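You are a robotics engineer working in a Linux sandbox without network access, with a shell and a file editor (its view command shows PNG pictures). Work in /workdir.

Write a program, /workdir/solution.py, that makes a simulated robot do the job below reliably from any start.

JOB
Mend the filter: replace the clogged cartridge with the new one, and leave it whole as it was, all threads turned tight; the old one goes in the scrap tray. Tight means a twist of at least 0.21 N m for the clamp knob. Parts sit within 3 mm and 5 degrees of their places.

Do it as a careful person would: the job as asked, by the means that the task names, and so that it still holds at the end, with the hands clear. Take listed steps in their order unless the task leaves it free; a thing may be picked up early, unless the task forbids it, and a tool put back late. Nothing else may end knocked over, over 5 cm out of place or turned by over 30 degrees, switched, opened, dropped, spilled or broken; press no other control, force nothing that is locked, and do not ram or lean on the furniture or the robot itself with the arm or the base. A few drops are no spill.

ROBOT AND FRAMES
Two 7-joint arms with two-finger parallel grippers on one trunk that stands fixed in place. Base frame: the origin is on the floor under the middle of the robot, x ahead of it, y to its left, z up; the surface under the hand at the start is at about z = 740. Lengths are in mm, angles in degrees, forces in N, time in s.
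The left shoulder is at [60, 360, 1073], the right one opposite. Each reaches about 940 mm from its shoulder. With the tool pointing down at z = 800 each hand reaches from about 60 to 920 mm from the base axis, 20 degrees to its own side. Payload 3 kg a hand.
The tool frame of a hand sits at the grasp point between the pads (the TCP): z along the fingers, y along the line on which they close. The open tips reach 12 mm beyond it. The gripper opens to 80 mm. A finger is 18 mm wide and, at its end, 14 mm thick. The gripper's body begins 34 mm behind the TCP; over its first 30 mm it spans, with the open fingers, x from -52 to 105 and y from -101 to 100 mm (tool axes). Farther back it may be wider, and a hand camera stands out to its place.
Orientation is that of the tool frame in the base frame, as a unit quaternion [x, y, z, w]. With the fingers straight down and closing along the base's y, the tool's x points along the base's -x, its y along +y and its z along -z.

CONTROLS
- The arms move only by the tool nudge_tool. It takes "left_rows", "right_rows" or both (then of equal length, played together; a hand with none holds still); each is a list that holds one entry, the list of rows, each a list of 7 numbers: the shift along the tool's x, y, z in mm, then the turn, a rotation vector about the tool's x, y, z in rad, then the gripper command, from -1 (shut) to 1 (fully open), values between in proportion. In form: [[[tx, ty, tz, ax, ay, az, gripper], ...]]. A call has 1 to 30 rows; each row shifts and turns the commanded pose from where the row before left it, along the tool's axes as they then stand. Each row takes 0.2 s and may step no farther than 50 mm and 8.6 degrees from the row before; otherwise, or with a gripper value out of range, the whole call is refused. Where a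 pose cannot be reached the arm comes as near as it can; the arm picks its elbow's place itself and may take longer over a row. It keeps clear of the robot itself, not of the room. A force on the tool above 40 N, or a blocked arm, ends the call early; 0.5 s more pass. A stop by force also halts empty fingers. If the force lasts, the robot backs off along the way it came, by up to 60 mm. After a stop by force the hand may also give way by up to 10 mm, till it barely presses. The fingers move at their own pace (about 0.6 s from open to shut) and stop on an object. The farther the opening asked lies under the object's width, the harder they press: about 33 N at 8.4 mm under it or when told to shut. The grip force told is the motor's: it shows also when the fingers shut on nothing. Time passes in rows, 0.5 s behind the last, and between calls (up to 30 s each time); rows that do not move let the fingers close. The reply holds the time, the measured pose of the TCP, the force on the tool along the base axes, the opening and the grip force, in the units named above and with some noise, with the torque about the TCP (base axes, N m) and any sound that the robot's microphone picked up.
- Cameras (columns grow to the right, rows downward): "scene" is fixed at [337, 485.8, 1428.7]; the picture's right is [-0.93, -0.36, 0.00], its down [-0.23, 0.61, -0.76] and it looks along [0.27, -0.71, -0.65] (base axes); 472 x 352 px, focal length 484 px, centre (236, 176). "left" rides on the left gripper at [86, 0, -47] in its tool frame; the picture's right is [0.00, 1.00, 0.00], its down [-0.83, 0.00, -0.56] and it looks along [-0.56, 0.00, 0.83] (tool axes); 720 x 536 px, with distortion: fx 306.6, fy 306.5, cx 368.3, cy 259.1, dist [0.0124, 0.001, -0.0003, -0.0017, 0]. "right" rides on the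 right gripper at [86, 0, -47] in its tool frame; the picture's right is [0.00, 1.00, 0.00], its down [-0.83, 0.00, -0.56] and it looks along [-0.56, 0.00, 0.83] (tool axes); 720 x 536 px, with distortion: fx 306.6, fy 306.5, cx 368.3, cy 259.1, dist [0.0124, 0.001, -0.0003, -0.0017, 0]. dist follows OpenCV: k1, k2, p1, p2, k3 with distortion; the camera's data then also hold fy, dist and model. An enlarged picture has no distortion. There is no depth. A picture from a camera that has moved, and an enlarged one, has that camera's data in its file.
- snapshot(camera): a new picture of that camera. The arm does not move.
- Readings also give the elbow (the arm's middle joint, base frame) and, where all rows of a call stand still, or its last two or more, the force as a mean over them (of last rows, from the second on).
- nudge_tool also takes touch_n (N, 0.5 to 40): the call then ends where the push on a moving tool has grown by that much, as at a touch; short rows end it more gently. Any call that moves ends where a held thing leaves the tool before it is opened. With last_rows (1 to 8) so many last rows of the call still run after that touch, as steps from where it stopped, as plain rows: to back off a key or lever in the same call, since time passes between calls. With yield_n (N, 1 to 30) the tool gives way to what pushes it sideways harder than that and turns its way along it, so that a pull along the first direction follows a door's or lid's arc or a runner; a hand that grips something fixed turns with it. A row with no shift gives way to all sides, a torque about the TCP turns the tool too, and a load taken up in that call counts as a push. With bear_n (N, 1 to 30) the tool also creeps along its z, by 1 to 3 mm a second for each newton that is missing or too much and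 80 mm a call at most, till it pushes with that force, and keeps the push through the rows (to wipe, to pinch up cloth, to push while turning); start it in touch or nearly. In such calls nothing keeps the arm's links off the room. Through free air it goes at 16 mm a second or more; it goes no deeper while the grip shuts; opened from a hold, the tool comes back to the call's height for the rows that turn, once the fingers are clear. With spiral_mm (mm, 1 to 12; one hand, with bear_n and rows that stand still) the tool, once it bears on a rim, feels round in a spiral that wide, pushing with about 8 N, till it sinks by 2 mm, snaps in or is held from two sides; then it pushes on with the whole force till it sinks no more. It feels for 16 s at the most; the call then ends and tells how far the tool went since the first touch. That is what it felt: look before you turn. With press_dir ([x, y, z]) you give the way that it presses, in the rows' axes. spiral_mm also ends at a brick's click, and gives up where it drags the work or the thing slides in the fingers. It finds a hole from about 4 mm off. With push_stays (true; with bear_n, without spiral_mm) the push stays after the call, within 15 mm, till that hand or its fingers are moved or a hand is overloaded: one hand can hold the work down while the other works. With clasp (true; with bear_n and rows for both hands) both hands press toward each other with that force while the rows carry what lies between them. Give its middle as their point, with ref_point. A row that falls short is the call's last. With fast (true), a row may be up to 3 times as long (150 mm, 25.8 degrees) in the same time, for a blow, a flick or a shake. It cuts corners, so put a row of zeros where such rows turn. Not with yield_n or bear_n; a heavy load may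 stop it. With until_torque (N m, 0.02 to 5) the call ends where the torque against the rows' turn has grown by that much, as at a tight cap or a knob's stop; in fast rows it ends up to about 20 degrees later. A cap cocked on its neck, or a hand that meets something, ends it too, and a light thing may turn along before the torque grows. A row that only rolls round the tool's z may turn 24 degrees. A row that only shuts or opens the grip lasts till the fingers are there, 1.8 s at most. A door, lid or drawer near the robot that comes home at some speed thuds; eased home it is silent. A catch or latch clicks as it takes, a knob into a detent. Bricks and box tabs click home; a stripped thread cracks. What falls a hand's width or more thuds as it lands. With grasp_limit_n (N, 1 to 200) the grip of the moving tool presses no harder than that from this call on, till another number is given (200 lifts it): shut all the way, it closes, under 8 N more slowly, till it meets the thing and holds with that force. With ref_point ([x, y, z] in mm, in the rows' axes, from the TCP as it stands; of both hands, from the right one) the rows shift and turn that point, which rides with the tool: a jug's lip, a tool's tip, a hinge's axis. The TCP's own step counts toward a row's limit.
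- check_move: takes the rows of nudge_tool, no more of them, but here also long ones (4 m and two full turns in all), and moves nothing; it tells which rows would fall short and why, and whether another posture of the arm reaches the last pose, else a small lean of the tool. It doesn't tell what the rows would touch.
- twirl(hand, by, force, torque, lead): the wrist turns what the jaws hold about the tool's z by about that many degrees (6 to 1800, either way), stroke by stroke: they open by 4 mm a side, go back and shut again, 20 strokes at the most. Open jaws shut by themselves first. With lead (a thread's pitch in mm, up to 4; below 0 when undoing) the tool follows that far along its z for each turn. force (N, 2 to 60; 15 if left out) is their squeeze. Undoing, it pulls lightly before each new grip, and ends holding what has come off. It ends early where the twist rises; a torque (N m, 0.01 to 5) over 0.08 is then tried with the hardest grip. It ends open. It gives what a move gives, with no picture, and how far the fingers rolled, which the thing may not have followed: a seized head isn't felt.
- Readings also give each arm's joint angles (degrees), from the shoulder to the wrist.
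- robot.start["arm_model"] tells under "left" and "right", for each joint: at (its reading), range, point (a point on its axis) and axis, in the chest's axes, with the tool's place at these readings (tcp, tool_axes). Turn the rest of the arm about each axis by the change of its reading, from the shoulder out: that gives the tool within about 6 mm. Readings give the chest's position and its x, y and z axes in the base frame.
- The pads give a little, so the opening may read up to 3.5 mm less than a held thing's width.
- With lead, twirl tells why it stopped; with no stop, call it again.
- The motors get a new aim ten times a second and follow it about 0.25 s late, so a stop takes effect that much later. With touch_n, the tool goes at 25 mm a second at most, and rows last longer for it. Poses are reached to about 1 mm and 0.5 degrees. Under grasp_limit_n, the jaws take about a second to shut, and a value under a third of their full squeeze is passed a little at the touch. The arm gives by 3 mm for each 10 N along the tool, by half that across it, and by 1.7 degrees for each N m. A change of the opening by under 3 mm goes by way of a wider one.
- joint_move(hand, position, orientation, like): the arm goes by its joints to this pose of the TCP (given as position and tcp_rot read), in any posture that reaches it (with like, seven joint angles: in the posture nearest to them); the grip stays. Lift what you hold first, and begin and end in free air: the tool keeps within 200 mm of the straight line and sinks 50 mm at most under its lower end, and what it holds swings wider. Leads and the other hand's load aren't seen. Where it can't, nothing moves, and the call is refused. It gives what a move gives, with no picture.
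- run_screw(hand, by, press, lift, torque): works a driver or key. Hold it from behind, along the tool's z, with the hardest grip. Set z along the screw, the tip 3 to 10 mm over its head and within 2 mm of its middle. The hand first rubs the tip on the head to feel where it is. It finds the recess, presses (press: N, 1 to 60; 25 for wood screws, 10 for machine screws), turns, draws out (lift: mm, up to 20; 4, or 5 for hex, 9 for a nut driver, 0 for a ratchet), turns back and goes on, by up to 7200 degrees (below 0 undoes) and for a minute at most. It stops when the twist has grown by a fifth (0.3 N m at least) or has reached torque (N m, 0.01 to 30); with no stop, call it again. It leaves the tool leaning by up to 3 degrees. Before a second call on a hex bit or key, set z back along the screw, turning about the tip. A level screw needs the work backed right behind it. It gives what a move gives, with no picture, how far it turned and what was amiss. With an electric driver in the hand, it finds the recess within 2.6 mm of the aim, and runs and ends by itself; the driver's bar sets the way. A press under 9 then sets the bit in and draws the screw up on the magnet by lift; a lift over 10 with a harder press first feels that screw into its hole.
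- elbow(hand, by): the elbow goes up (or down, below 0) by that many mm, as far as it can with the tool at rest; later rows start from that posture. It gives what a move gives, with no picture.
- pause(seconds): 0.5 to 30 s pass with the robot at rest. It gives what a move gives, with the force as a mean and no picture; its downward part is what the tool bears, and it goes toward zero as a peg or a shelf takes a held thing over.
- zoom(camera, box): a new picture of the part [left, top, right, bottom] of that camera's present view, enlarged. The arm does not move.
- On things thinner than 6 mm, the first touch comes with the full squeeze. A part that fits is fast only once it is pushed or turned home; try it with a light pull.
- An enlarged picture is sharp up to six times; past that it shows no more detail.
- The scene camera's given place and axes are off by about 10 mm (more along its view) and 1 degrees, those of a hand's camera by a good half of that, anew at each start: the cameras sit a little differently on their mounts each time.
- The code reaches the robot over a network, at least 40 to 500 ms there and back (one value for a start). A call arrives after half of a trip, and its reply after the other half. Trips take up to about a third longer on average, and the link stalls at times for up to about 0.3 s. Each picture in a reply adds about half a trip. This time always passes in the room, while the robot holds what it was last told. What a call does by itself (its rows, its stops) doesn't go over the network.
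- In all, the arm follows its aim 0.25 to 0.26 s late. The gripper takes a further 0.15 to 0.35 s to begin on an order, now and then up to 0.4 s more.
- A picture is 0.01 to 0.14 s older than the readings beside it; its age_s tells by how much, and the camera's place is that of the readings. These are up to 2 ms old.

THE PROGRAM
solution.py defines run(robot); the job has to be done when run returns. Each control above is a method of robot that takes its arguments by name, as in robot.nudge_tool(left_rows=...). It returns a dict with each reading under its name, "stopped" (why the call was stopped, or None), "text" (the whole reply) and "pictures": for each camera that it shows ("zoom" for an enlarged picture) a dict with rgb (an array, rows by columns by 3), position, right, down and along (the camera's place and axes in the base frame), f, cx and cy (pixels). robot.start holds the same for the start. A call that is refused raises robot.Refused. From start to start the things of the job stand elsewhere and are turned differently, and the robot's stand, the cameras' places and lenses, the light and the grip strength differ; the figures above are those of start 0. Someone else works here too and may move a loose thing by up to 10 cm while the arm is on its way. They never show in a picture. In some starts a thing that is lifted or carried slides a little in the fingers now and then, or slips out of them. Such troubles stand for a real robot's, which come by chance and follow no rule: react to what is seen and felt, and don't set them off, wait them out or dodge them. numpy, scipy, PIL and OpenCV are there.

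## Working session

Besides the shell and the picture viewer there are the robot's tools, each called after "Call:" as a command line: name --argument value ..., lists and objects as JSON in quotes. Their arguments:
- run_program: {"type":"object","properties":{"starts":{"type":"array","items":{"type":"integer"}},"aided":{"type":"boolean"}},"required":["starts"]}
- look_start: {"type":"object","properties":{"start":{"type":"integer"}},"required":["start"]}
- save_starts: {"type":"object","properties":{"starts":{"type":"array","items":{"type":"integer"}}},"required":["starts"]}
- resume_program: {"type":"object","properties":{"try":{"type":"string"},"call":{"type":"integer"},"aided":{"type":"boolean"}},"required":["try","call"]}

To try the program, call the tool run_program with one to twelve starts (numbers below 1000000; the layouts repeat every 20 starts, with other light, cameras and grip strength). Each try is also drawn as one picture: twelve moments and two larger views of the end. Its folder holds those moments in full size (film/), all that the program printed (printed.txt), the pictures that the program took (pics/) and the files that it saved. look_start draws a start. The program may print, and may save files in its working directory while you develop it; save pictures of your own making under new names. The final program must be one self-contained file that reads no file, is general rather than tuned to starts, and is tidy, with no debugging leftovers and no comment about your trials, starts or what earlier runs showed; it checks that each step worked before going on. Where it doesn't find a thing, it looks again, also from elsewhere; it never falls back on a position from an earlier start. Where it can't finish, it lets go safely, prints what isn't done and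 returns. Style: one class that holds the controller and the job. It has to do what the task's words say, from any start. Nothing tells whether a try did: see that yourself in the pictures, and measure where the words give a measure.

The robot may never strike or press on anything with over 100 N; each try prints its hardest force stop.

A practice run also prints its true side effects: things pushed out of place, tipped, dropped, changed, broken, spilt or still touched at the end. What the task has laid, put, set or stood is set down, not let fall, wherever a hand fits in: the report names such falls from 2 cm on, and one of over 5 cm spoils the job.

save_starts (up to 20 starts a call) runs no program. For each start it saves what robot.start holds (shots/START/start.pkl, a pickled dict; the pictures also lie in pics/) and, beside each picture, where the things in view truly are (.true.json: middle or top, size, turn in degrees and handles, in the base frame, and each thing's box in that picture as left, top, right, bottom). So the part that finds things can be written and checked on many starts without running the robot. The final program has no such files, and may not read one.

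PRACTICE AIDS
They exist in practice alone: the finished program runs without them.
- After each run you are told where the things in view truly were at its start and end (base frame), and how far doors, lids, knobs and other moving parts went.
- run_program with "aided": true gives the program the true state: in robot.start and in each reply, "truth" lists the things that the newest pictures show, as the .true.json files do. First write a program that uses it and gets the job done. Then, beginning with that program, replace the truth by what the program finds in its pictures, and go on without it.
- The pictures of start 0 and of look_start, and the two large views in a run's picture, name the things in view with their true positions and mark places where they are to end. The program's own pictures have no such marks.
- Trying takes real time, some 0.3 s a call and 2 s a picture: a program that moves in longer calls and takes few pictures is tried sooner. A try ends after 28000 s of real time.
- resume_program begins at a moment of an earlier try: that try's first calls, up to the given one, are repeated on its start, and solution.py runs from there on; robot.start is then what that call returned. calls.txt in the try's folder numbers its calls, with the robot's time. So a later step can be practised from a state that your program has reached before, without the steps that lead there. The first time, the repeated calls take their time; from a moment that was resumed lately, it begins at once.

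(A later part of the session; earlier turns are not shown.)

View /workdir/dev/ov_scene0.png

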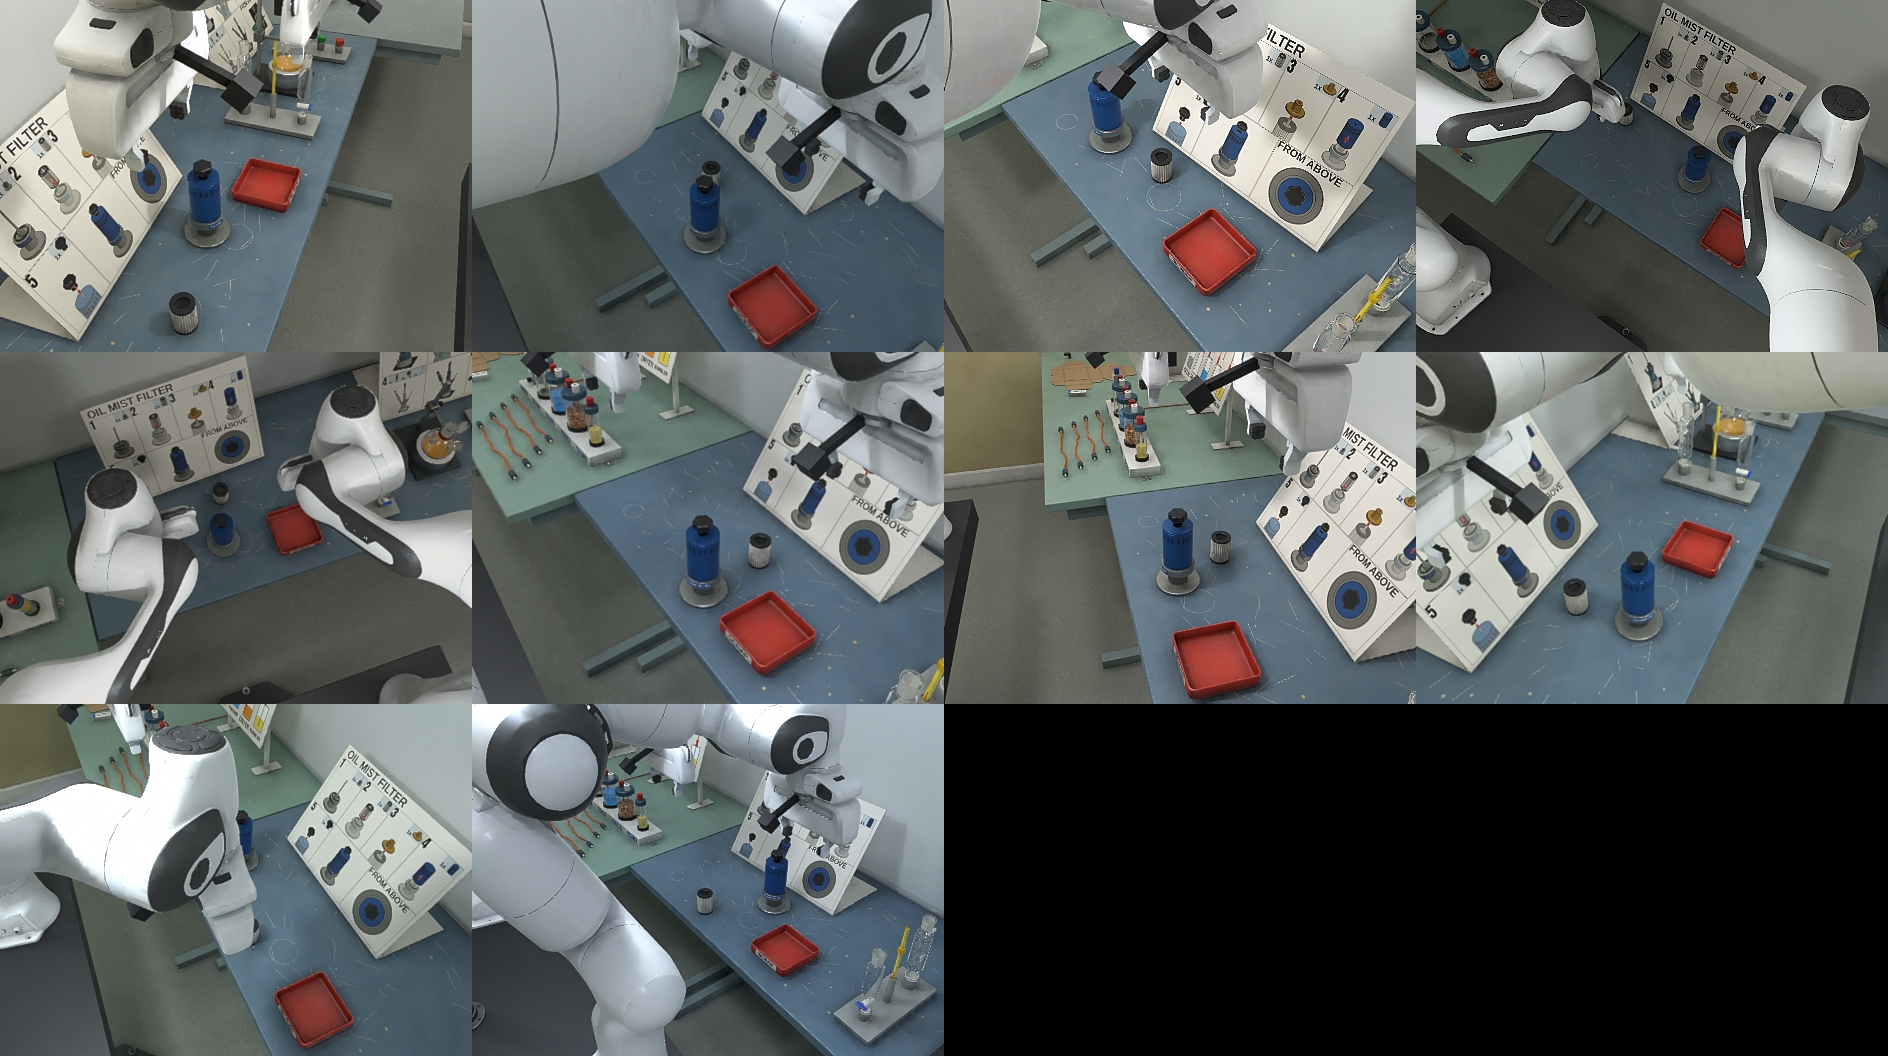

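View /workdir/dev/ov_left0.png

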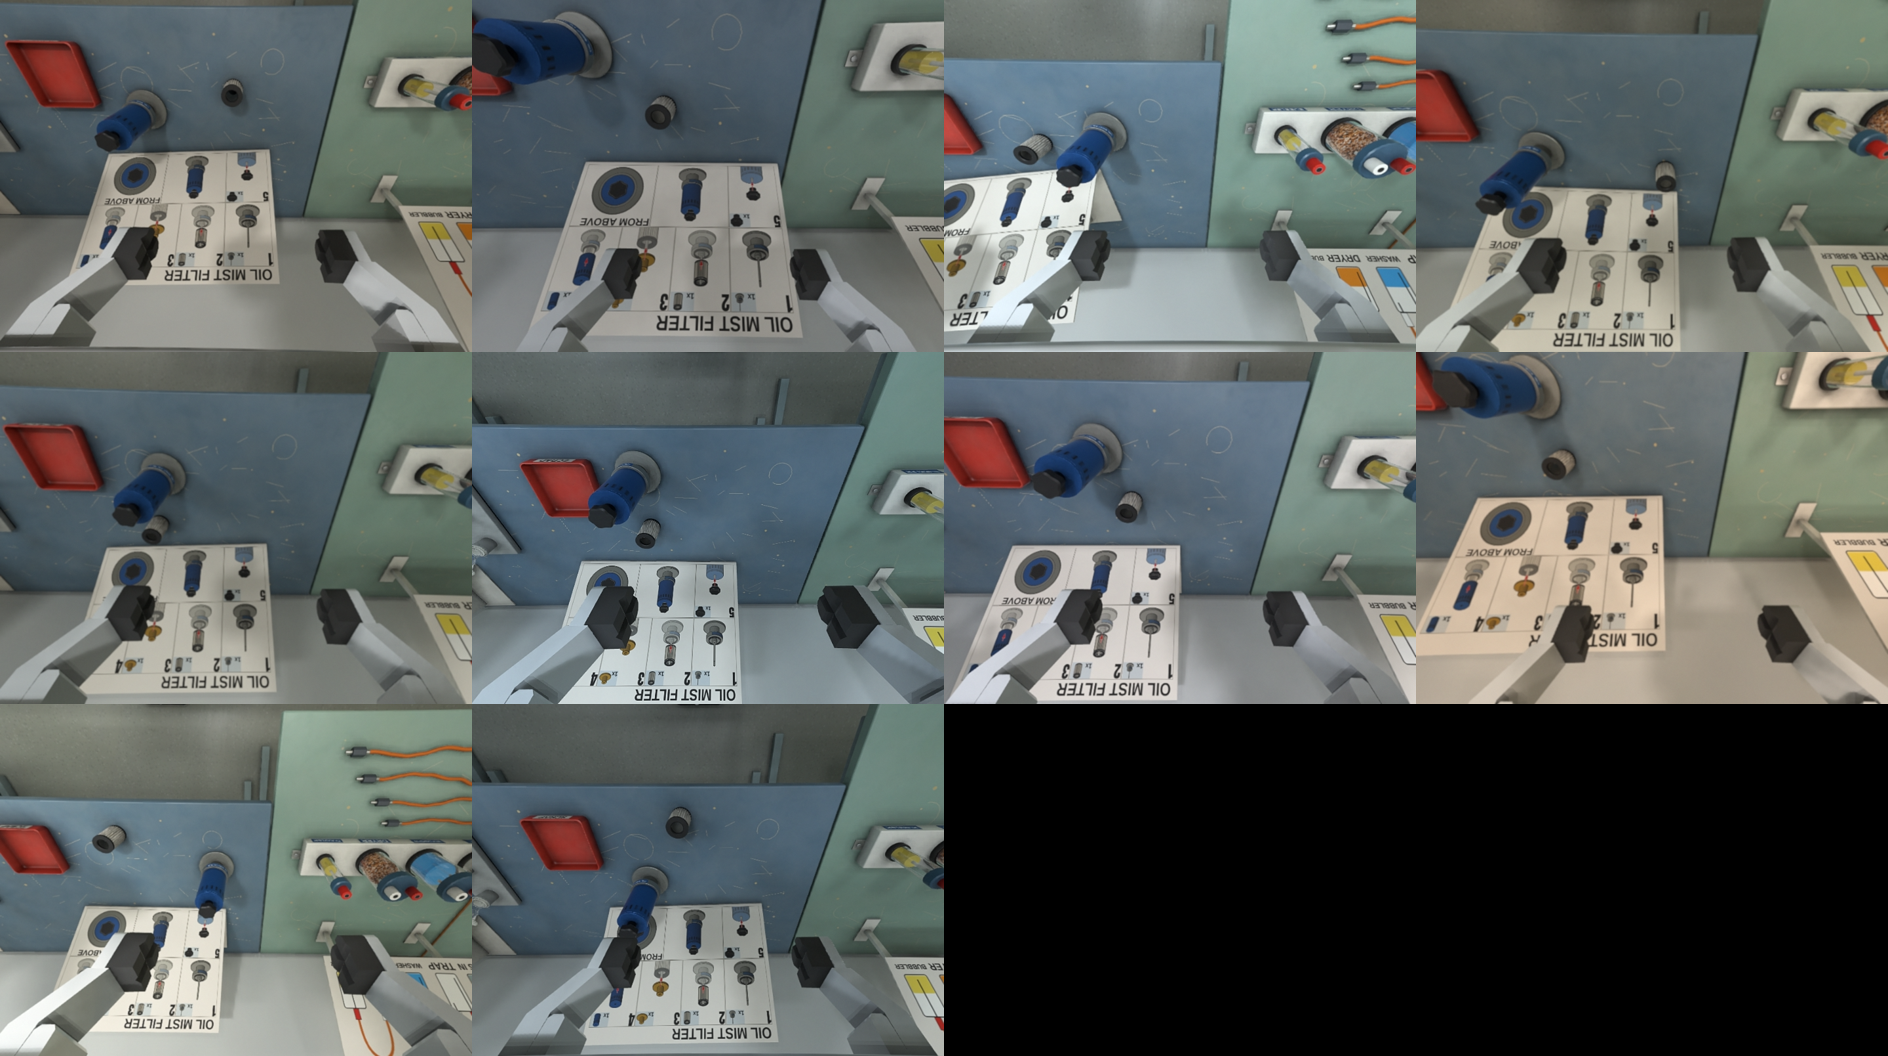

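View /workdir/dev/ov_right1.png

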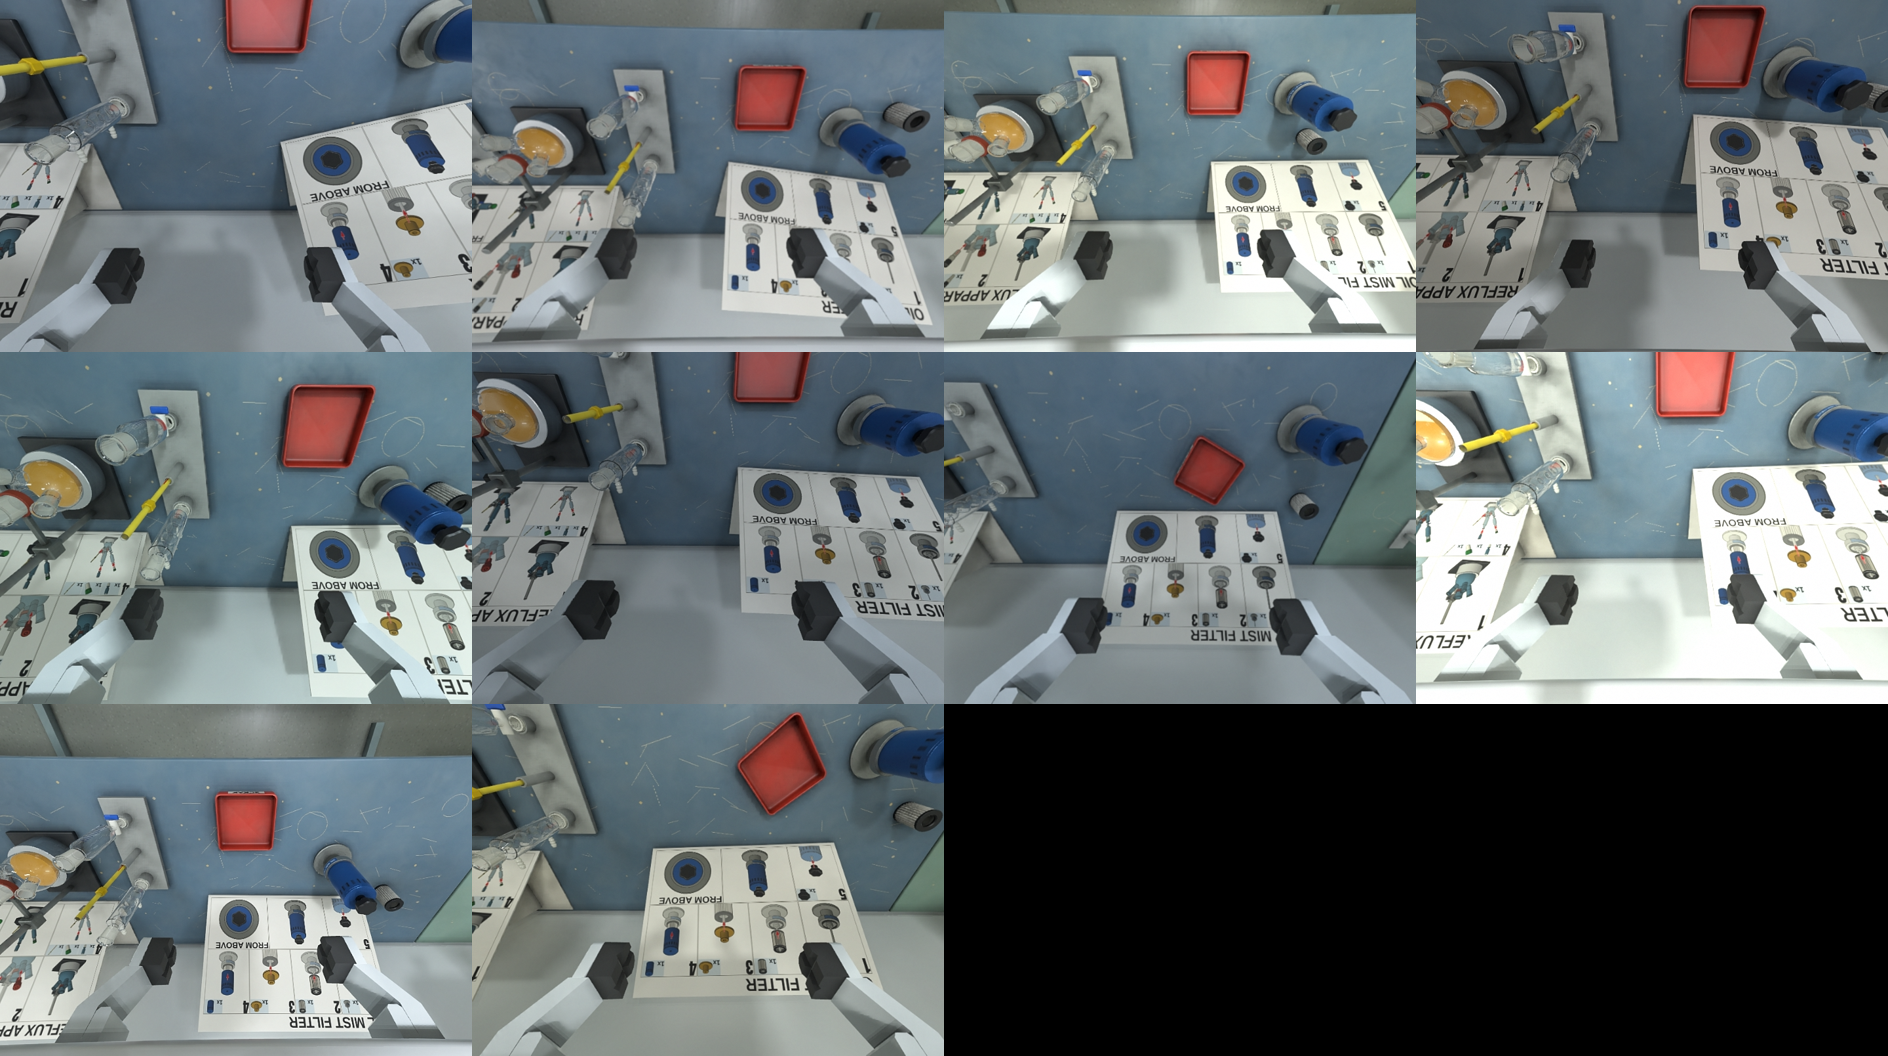

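```bash
cd /workdir; cat > solution.py <<'E'
import numpy as np
def run(robot):
    r=robot.zoom(camera='left',box=[100,215,440,440]); print(r['text'])
    r=robot.nudge_tool(left_rows=[[[0,0,0,0,0,0,1]]*2+[[0,-20,0,0,0,0,1]]*3]); print(r['text']); print(r.keys()); print(r['pictures'].keys())
    r=robot.zoom(camera='left',box=[150,215,480,440]); print(r['text'])
    r=robot.zoom(camera='left',box=[300,290,480,410]); print(r['text'])
    r=robot.zoom(camera='left',box=[160,290,340,410]); print(r['text'])
    r=robot.zoom(camera='scene',box=[160,150,260,260]); print(r['text'])
    r=robot.zoom(camera='scene',box=[150,280,230,345]); print(r['text'])
    r=robot.zoom(camera='scene',box=[0,100,190,345]); print(r['text'])
    print({k:(v if k!='rgb' else v.shape) for k,v in r['pictures']['zoom'].items()})
    print(robot.start['truth'])
E
```

```text
(no output)
```

Call:
run_program --starts '[0]' --aided true

```text
start 0: the program ran to its end; ended at 8 s after 8 calls; force stops 0; side effects: none; picture: runs/002_start0/film.png
truly, at the start (base frame, mm): filter base middle [636.0, -99.0, 817.0], turned -97.0 degrees; new cartridge middle [590.0, 101.0, 770.0], turned 17.0 degrees; filter hood middle [636.0, -99.0, 839.0], turned -97.0 degrees; clamp knob middle [636.0, -99.0, 897.0], turned -97.0 degrees; scrap top [565.0, -255.0, 744.0], turned -90.0 degrees; dropping funnel middle [552.0, -500.0, 846.0], turned -90.0 degrees; scrap tray middle [565.0, -255.0, 754.0], turned -90.0 degrees; yellow thermometer middle [630.0, -500.0, 861.0], turned -90.0 degrees; bulb condenser middle [716.0, -500.0, 850.0], turned -90.0 degrees; glassware holder middle [630.0, -500.0, 782.0], turned -90.0 degrees; leaflet middle [840.0, -16.0, 873.0], turned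 -88.0 degrees
truly, at the end (base frame, mm): filter base middle [636.0, -99.0, 817.0], turned -97.0 degrees; new cartridge middle [590.0, 101.0, 770.0], turned 17.0 degrees; filter hood middle [636.0, -99.0, 839.0], turned -97.0 degrees; clamp knob middle [636.0, -99.0, 897.0], turned -97.0 degrees; scrap top [565.0, -255.0, 744.0], turned -90.0 degrees; dropping funnel middle [552.0, -500.0, 846.0], turned -90.0 degrees; scrap tray middle [565.0, -255.0, 754.0], turned -90.0 degrees; yellow thermometer middle [630.0, -500.0, 861.0], turned -90.0 degrees; bulb condenser middle [716.0, -500.0, 850.0], turned -90.0 degrees; leaflet middle [840.0, -16.0, 873.0], turned -88.0 degrees; glassware holder middle [630.0, -500.0, 782.0], turned -90.0 degrees
dict_keys(['stopped', 'text', 'clock', 'left_position', 'left_tcp_rot', 'left_wrist_force', 'left_torque', 'left_width', 'left_grasp_force', 'left_joint angles', 'left_elbow', 'right_position', 'right_tcp_rot', 'right_wrist_force', 'right_torque', 'right_width', 'right_grasp_force', 'right_joint angles', 'right_elbow', "left joints allow a turn about the tool's z of", 'chest position', 'chest axes', 'truth', 'pictures'])
dict_keys([])
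2.20 times; it has an f, cx and cy of its own
4.00 times; it has an f, cx and cy of its own
4.04 times; it has an f, cx and cy of its own
3.20 times; it has an f, cx and cy of its own
5.41 times; it has an f, cx and cy of its own
1.44 times; it has an f, cx and cy of its own
{'position': array([ 337. ,  485.8, 1428.7]), 'right': array([-0.9336, -0.3583,  0.    ]), 'down': array([-0.2325,  0.6059, -0.7608]), 'along': array([ 0.2726, -0.7103, -0.649 ]), 'f': 694.7, 'cx': 339.1, 'cy': 109.2, 'age_s': 0.097, 'rgb': (352, 472, 3)}
[{'name': 'filter base', 'centre': [636.0, -99.0, 817.0], 'size': [90.0, 90.0, 155.0], 'yaw': -97.0, 'tilt': 0, 'foot_top_z': [740.0, 895.0]}, {'name': 'new cartridge', 'centre': [590.0, 101.0, 770.0], 'size': [42.0, 42.0, 60.0], 'yaw': 17.0, 'tilt': 0, 'foot_top_z': [740.0, 800.0]}, {'name': 'filter hood', 'centre': [636.0, -99.0, 839.0], 'size': [58.0, 58.0, 88.0], 'yaw': -97.0, 'tilt': 0, 'foot_top_z': [795.0, 883.0]}, {'name': 'clamp knob', 'centre': [636.0, -99.0, 897.0], 'size': [33.0, 33.0, 28.0], 'yaw': -97.0, 'tilt': 0, 'foot_top_z': [883.0, 911.0]}, {'name': 'scrap', 'top': [565.0, -255.0, 744.0], 'size': [114.0, 114.0], 'yaw': -90.0}, {'name': 'dropping funnel', 'centre': [552.0, -500.0, 846.0], 'size': [32.0, 39.0, 181.0], 'yaw': -90.0, 'tilt': 0, 'foot_top_z': [756.0, 937.0]}, {'name': 'scrap tray', 'centre': [565.0, -255.0, 754.0], 'size': [120.0, 120.0, 28.0], 'yaw': -90.0, 'tilt': 0, 'foot_top_z': [740.0, 768.0]}, {'name': 'yellow thermometer', 'centre': [630.0, -500.0, 861.0], 'size': [14.0, 12.0, 210.0], 'yaw': -90.0, 'tilt': 0, 'foot_top_z': [756.0, 966.0]}, {'name': 'bulb condenser', 'centre': [716.0, -500.0, 850.0], 'size': [34.0, 55.0, 189.0], 'yaw': -90.0, 'tilt': 0, 'foot_top_z': [756.0, 945.0]}, {'name': 'glassware holder',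 'centre': [630.0, -500.0, 782.0], 'size': [90.0, 230.0, 85.0], 'yaw': -90.0, 'tilt': 0, 'foot_top_z': [740.0, 825.0]}, {'name': 'leaflet', 'centre': [840.0, -16.0, 873.0], 'size': [420.0, 193.0, 265.0], 'yaw': -88.0, 'tilt': 0, 'foot_top_z': [740.0, 1005.0]}]
```

```bash
cd /workdir; ls -R runs/002_start0; head -40 runs/002_start0/printed.txt; cat runs/002_start0/calls.txt; cat > dev/mont.py <<'E'
import sys
from PIL import Image, ImageDraw
def mont(files,out,cols=2,w=720,rot=()):
    ims=[Image.open(f).convert('RGB') for f in files]
    h=int(w*536/720)
    rows=(len(ims)+cols-1)//cols
    W=Image.new('RGB',(w*cols,h*rows))
    for i,(im,f) in enumerate(zip(ims,files)):
        s=min(w/im.width,h/im.height)
        im=im.resize((int(im.width*s),int(im.height*s)),Image.LANCZOS)
        if rot: im=im.rotate(180)
        ImageDraw.Draw(im).text((4,4),'/'.join(f.split('/')[-3:]),fill=(255,255,0))
        W.paste(im,(w*(i%cols),h*(i//cols)))
    W.save(out)
if __name__=='__main__':
    a=sys.argv
    mont(a[4:],a[1],abs(int(a[2])),int(a[3]),int(a[2])<0)
E
python3 dev/mont.py dev/m.png -2 900 $(ls runs/002_start0/pics/*zoom*.png | head -4);python3 dev/mont.py dev/m2.png 2 720 $(ls runs/002_start0/pics/*zoom*.png | tail -3)
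```

```text
runs/002_start0:
calls.txt
film
film.png
pics
printed.txt
solution.py

runs/002_start0/film:
00_0s.png
01_0s.png
02_0s.png
03_6s.png
04_6s.png
05_6s.png
06_6s.png
07_6s.png
08_6s.png
09_8s.png
10_8s.png
11_8s.png

runs/002_start0/pics:
000_left.json
000_left.png
000_right.json
000_right.png
000_scene.json
000_scene.png
001_zoom.json
001_zoom.png
003_zoom.json
003_zoom.png
004_zoom.json
004_zoom.png
005_zoom.json
005_zoom.png
006_zoom.json
006_zoom.png
008_zoom.json
008_zoom.png
009_zoom.json
009_zoom.png
2.14 times; it has an f, cx and cy of its own
clock: 2.6
left_position: [570.5, 62.7, 1151.9]
left_tcp_rot: [-0.001, 1.0, 0.001, 0.0]
left_wrist_force: [-0.2, 0.2, 0.7]
left_torque: [0.02, -0.03, -0.01]
left_width: 80.3
left_grasp_force: 0.1
left_joint angles: [23.2, 5.2, 7.4, 100.0, -0.8, 74.8, 30.8]
left_elbow: [157.0, 306.5, 1381.9]
right_position: [505.1, -250.9, 1088.7]
right_tcp_rot: [-0.001, 1.0, 0.0, 0.0]
right_wrist_force: [-0.4, 0.3, 0.3]
right_torque: [0.03, 0.01, -0.01]
right_width: 80.3
right_grasp_force: 0.0
right_joint angles: [6.0, -16.2, 7.3, 133.6, 2.3, 62.6, 11.9]
right_elbow: [47.8, -352.1, 1398.1]
left joints allow a turn about the tool's z of: [240.0, -80.0]
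chest position: [0.0, 0.0, 1072.9]
chest axes: [[1.0, 0.0, 0.0], [0.0, 1.0, 0.0], [0.0, 0.0, 1.0]]
dict_keys(['stopped', 'text', 'clock', 'left_position', 'left_tcp_rot', 'left_wrist_force', 'left_torque', 'left_width', 'left_grasp_force', 'left_joint angles', 'left_elbow', 'right_position', 'right_tcp_rot', 'right_wrist_force', 'right_torque', 'right_width', 'right_grasp_force', 'right_joint angles', 'right_elbow', "left joints allow a turn about the tool's z of", 'chest position', 'chest axes', 'truth', 'pictures'])
dict_keys([])
2.20 times; it has an f, cx and cy of its own
4.00 times; it has an f, cx and cy of its own
4.04 times; it has an f, cx and cy of its own
3.20 times; it has an f, cx and cy of its own
5.41 times; it has an f, cx and cy of its own
1.44 times; it has an f, cx and cy of its own
{'position': array([ 337. ,  485.8, 1428.7]), 'right': array([-0.9336, -0.3583,  0.    ]), 'down': array([-0.2325,  0.6059, -0.7608]), 'along': array([ 0.2726, -0.7103, -0.649 ]), 'f': 694.7, 'cx': 339.1, 'cy': 109.2, 'age_s': 0.097, 'rgb': (352, 472, 3)}
[{'name': 'filter base', 'centre': [636.0, -99.0, 817.0], 'size': [90.0, 90.0, 155.0], 'yaw': -97.0, 'tilt': 0, 'foot_top_z': [740.0, 895.0]}, {'name': 'new cartridge', 'centre': [590.0, 101.0, 770.0], 'size': [42.0, 42.0, 60.0], 'yaw': 17.0, 'tilt': 0, 'foot_top_z': [740.0, 800.0]}, {'name': 'filter hood', 'centre': [636.0, -99.0, 839.0], 'size': [58.0, 58.0, 88.0], 'yaw': -97.0, 'tilt': 0, 'foot_top_z': [795.0, 883.0]}, {'name': 'clamp knob', 'centre': [636.0, -99.0, 897.0], 'size': [33.0, 33.0, 28.0], 'yaw': -97.0, 'tilt': 0, 'foot_top_z': [883.0, 911.0]}, {'name': 'scrap', 'top': [565.0, -255.0, 744.0], 'size': [114.0, 114.0], 'yaw': -90.0}, {'name': 'dropping funnel', 'centre': [552.0, -500.0, 846.0], 'size': [32.0,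 39.0, 181.0], 'yaw': -90.0, 'tilt': 0, 'foot_top_z': [756.0, 937.0]}, {'name': 'scrap tray', 'centre': [565.0, -255.0, 754.0], 'size': [120.0, 120.0, 28.0], 'yaw': -90.0, 'tilt': 0, 'foot_top_z': [740.0, 768.0]}, {'name': 'yellow thermometer', 'centre': [630.0, -500.0, 861.0], 'size': [14.0, 12.0, 210.0], 'yaw': -90.0, 'tilt': 0, 'foot_top_z': [756.0, 966.0]}, {'name': 'bulb condenser', 'centre': [716.0, -500.0, 850.0], 'size': [34.0, 55.0, 189.0], 'yaw': -90.0, 'tilt': 0, 'foot_top_z': [756.0, 945.0]}, {'name': 'glassware holder', 'centre': [630.0, -500.0, 782.0], 'size': [90.0, 230.0, 85.0], 'yaw': -90.0, 'tilt': 0, 'foot_top_z': [740.0, 825.0]}, {'name': 'leaflet', 'centre': [840.0, -16.0, 873.0], 'size': [420.0, 193.0, 265.0], 'yaw': -88.0, 'tilt': 0, 'foot_top_z': [740.0, 1005.0]}]
1 0.3 s zoom
2 2.6 s nudge_tool
3 3.1 s zoom
4 4.0 s zoom
5 4.9 s zoom
6 5.7 s zoom
7 6.4 s zoom
8 7.2 s zoom
```

View /workdir/dev/m.png

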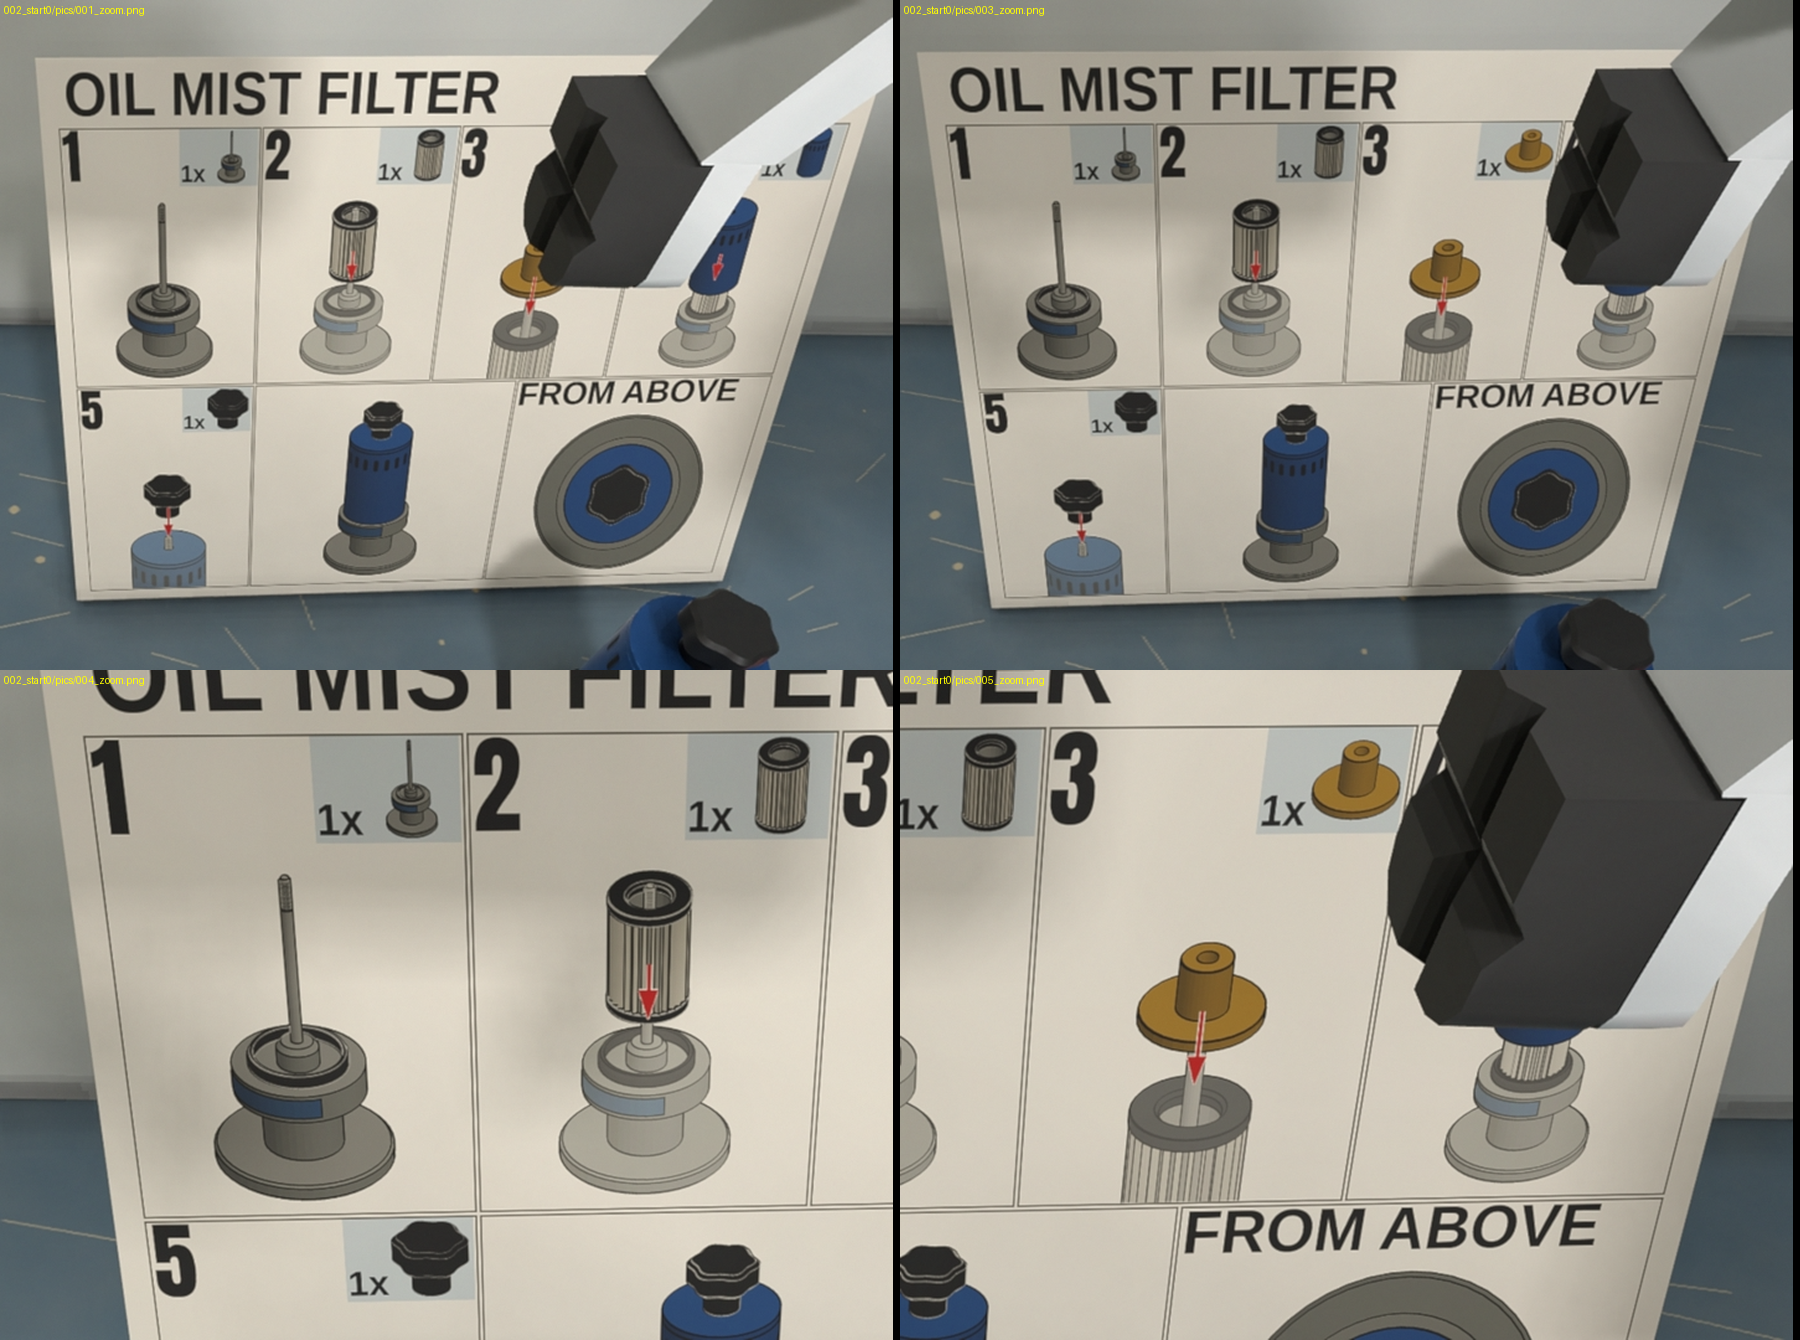

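View /workdir/dev/m2.png

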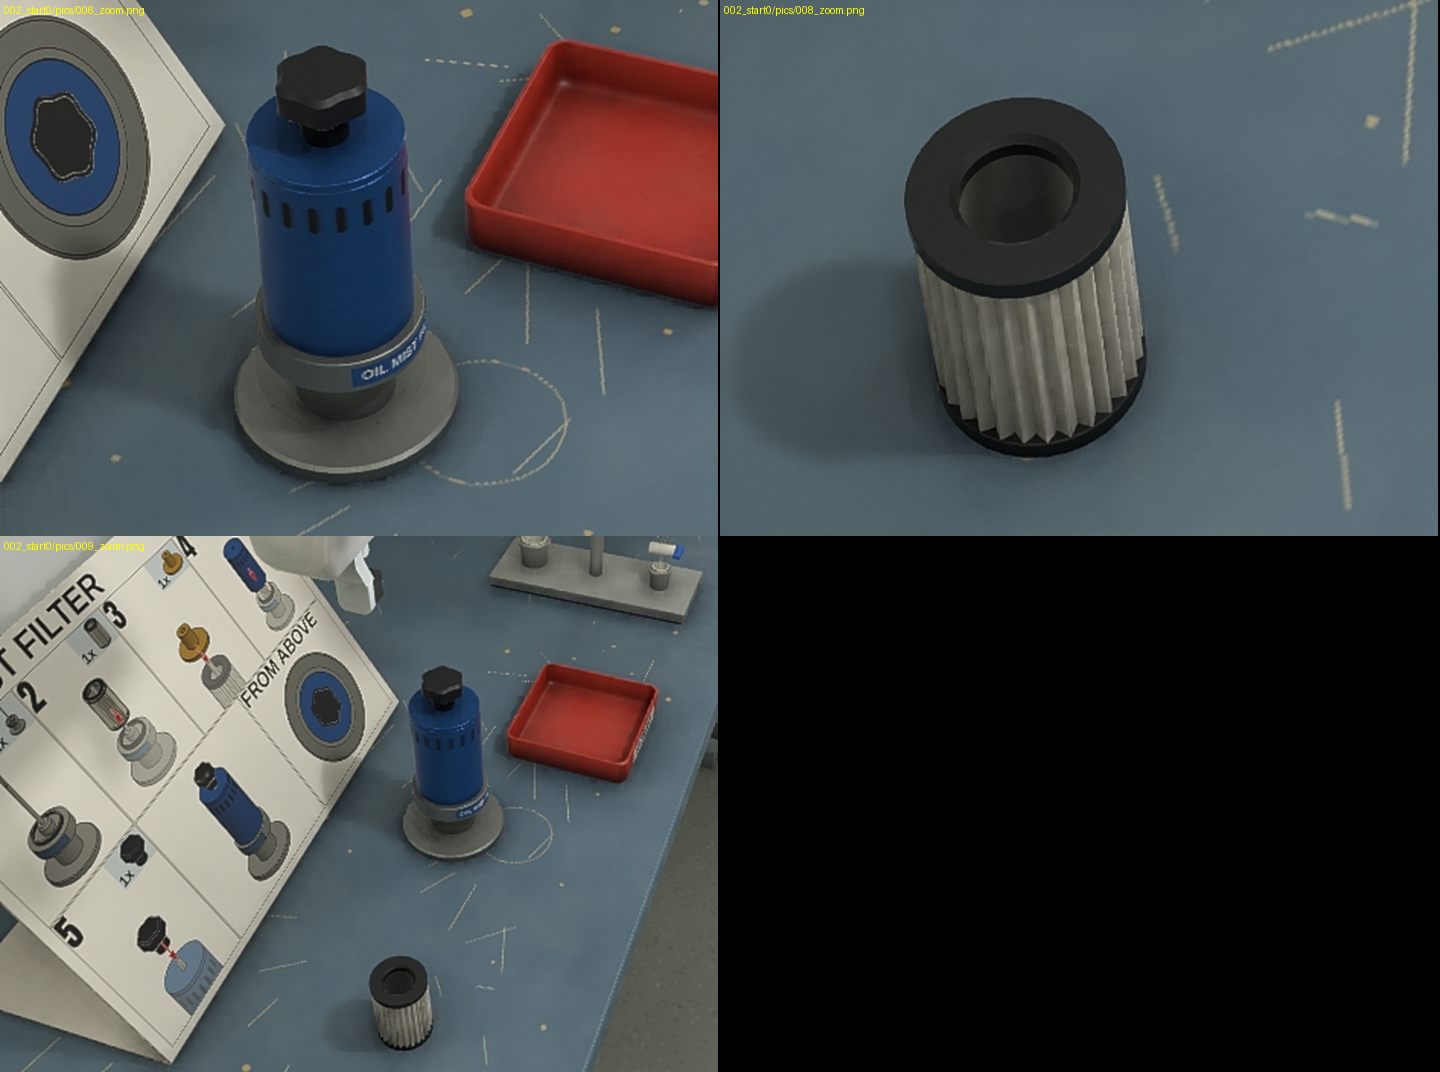

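```bash
cd /workdir; cat > dev/base.py <<'E'
import numpy as np, cv2, pickle
from scipy.spatial.transform import Rotation as Rot
np.set_printoptions(precision=2,suppress=True,linewidth=150)
DOWN=np.diag([-1.,1,-1])
def down(yaw): return Rot.from_euler('z',yaw,degrees=True).as_matrix()@DOWN
class X:
    def __init__(s,robot):
        s.robot=robot; s.r=robot.start; s.grip={h:(1 if s.r[h+'_width']>78 else -1) for h in('left','right')}; s.log=[]
    def pose(s,h): return np.array(s.r[h+'_position'],float),Rot.from_quat(s.r[h+'_tcp_rot']).as_matrix()
    def call(s,name,**k):
        r=getattr(s.robot,name)(**k)
        if 'left_position' in r: s.r=r
        return r
    def show(s,h,tag=''):
        r=s.r; p,R=s.pose(h)
        ex=[l for l in r['text'].split('\n') if not l.startswith(('left_','right_','chest','clock'))]
        print(tag,'t',r['clock'],h,p,'rv',Rot.from_matrix(R@DOWN.T).as_rotvec(degrees=True),'F',r[h+'_wrist_force'],'T',r[h+'_torque'],'w',r[h+'_width'],r[h+'_grasp_force'],r['stopped'],ex)
    def rows(s,h,p,R,step=40,turn=8):
        p0,R0=s.pose(h); p=np.array(p,float)
        rv=Rot.from_matrix(R0.T@R).as_rotvec()
        n=max(1,int(np.ceil(max(np.linalg.norm(p-p0)/step,np.degrees(np.linalg.norm(rv))/turn))))
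        return [[*map(float,(R0@Rot.from_rotvec(rv*i/n).as_matrix()).T@(p-p0)/n),*map(float,rv/n),s.grip[h]] for i in range(n)]
    def move(s,h,p,R,step=40,tag='',**k):
        rows=s.rows(h,p,R,step)
        for i in range(0,len(rows),30):
            s.call('nudge_tool',**{h+'_rows':[rows[i:i+30]]},**k)
            if s.r['stopped']: break
        s.show(h,tag+f' ->{np.array(p)}')
    def jaw(s,h,w,**k):
        s.grip[h]=max(-1,w/40-1)
        s.call('nudge_tool',**{h+'_rows':[[[0,0,0,0,0,0,s.grip[h]]]]},**k); s.show(h,'jaw')
    def truth(s,names=('filter','cartridge','knob','plate')):
        r=s.call('snapshot',camera='scene')
        for t in r['truth']:
            if t['name'] not in ('leaflet','scrap','scrap tray','dropping funnel','yellow thermometer','bulb condenser','glassware holder'): print('   ',t)
        return {t['name']:t for t in r['truth']}
E
cat dev/base.py > solution.py; cat >> solution.py <<'E'
def run(robot):
    x=X(robot); T={t['name']:t for t in robot.start['truth']}
    c=np.array(T['clamp knob']['centre']); h='right'
    x.move('left',[450,300,1100],down(0))
    x.move(h,[c[0],c[1],960],down(0))
    for i in range(3): x.call('nudge_tool',right_rows=[[[0,0,0,0,0,0,1]]]); x.show(h,'zero')
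    for i in range(3): x.move(h,[c[0],c[1],960],down(0))
    x.call('snapshot',camera=h)
    x.jaw(h,50)
    x.move(h,[c[0],c[1],903],down(0),15)
    x.move(h,[c[0],c[1],903],down(0),15)
    x.call('snapshot',camera=h)
    x.jaw(h,0); x.truth()
    for i in range(6):
        x.call('nudge_tool',right_rows=[[[0,0,0,0,0,-0.05,-1]]]); x.show(h,'turn')
    x.truth()
    x.call('snapshot',camera=h)
    print(x.r['text'])
E
```

```text
(no output)
```

Call:
run_program --starts '[0]' --aided true

```text
start 0: the program ran to its end; ended at 31 s after 23 calls; force stops 0; side effects: mf knob is still touched; picture: runs/003_start0/film.png
truly, at the start (base frame, mm): filter base middle [636.0, -99.0, 817.0], turned -97.0 degrees; new cartridge middle [590.0, 101.0, 770.0], turned 17.0 degrees; filter hood middle [636.0, -99.0, 839.0], turned -97.0 degrees; clamp knob middle [636.0, -99.0, 897.0], turned -97.0 degrees; scrap top [565.0, -255.0, 744.0], turned -90.0 degrees; dropping funnel middle [552.0, -500.0, 846.0], turned -90.0 degrees; scrap tray middle [565.0, -255.0, 754.0], turned -90.0 degrees; yellow thermometer middle [630.0, -500.0, 861.0], turned -90.0 degrees; bulb condenser middle [716.0, -500.0, 850.0], turned -90.0 degrees; glassware holder middle [630.0, -500.0, 782.0], turned -90.0 degrees; leaflet middle [840.0, -16.0, 873.0], turned -88.0 degrees
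truly, at the end (base frame, mm): filter base middle [636.0, -99.0, 817.0], turned -88.0 degrees; new cartridge middle [590.0, 101.0, 770.0], turned 17.0 degrees; filter hood middle [636.0, -99.0, 839.0], turned -88.0 degrees; clamp knob middle [636.0, -99.0, 897.0], turned -80.0 degrees; scrap top [565.0, -255.0, 744.0], turned -90.0 degrees; leaflet middle [840.0, -16.0, 873.0], turned -88.0 degrees; scrap tray middle [565.0, -255.0, 754.0], turned -90.0 degrees; glassware holder middle [630.0, -500.0, 782.0], turned -90.0 degrees; hose plug middle [445.0, 545.0, 747.0], turned -180.0 degrees
 ["right joints allow a turn about the tool's z of: [100.0, -260.0]"]
turn t 23.8 right [635.5 -99.7 903.3] rv [-0.11  0.11  5.5 ] F [-1.8, 0.3, 0.7] T [-0.04, 0.03, -0.04] w 31.8 32.5 None ["right joints allow a turn about the tool's z of: [130.0, -260.0]"]
turn t 25.1 right [ 636.2 -100.4  903.5] rv [-0.23  0.    8.26] F [-2.7, -1.4, 4.2] T [-0.05, 0.05, -0.01] w 31.8 32.9 None ["right joints allow a turn about the tool's z of: [130.0, -260.0]"]
turn t 26.3 right [ 636.5 -100.4  903.5] rv [-0.23 -0.11 11.36] F [-0.1, 0.3, 2.8] T [0.03, 0.02, -0.05] w 31.8 33.2 None ["right joints allow a turn about the tool's z of: [110.0, -250.0]"]
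turn t 27.6 right [635.4 -99.4 903.3] rv [-0.23 -0.11 14.14] F [0.5, -0.8, 2.9] T [0.01, 0.05, -0.03] w 31.8 32.7 None ["right joints allow a turn about the tool's z of: [110.0, -250.0]"]
turn t 28.9 right [635.4 -99.5 903.3] rv [-0.23 -0.12 17.14] F [0.3, 1.5, 3.3] T [-0.04, 0.05, -0.06] w 31.8 32.3 None ["right joints allow a turn about the tool's z of: [140.0, -250.0]"]
    {'name': 'filter base', 'centre': [636.0, -99.0, 817.0], 'size': [90.0, 90.0, 155.0], 'yaw': -88.0, 'tilt': 0, 'foot_top_z': [740.0, 895.0]}
    {'name': 'new cartridge', 'centre': [590.0, 101.0, 770.0], 'size': [42.0, 42.0, 60.0], 'yaw': 17.0, 'tilt': 0, 'foot_top_z': [740.0, 800.0]}
    {'name': 'filter hood', 'centre': [636.0, -99.0, 839.0], 'size': [58.0, 58.0, 88.0], 'yaw': -88.0, 'tilt': 0, 'foot_top_z': [795.0, 883.0]}
    {'name': 'clamp knob', 'centre': [636.0, -99.0, 897.0], 'size': [33.0, 33.0, 28.0], 'yaw': -80.0, 'tilt': 0, 'foot_top_z': [883.0, 911.0]}
    {'name': 'hose plug', 'centre': [445.0, 545.0, 747.0], 'size': [17.0, 15.0, 44.0], 'yaw': -180.0, 'tilt': 90, 'foot_top_z': [740.0, 755.0]}
clock: 28.9
left_position: [452.5, 299.5, 1103.2]
left_tcp_rot: [0.0, 1.0, 0.0, 0.0]
left_wrist_force: [-0.6, -0.6, 0.3]
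left_torque: [0.01, 0.02, 0.03]
left_width: 80.3
left_grasp_force: 0.0
left_joint angles: [13.2, -28.0, -4.0, 141.9, -2.1, 66.1, 10.5]
left_elbow: [-12.7, 382.9, 1391.3]
right_position: [635.4, -99.5, 903.3]
right_tcp_rot: [-0.149, 0.989, -0.002, 0.001]
right_wrist_force: [0.3, 1.5, 3.3]
right_torque: [-0.04, 0.05, -0.06]
right_width: 31.8
right_grasp_force: 32.3
right_joint angles: [11.1, 26.7, 14.3, 108.6, -9.3, 45.8, 13.4]
right_elbow: [265.1, -297.4, 1316.6]
right joints allow a turn about the tool's z of: [140.0, -250.0]
chest position: [-0.1, 0.0, 1072.9]
chest axes: [[1.0, 0.0, 0.0001], [0.0, 1.0, 0.0], [-0.0001, 0.0, 1.0]]
```

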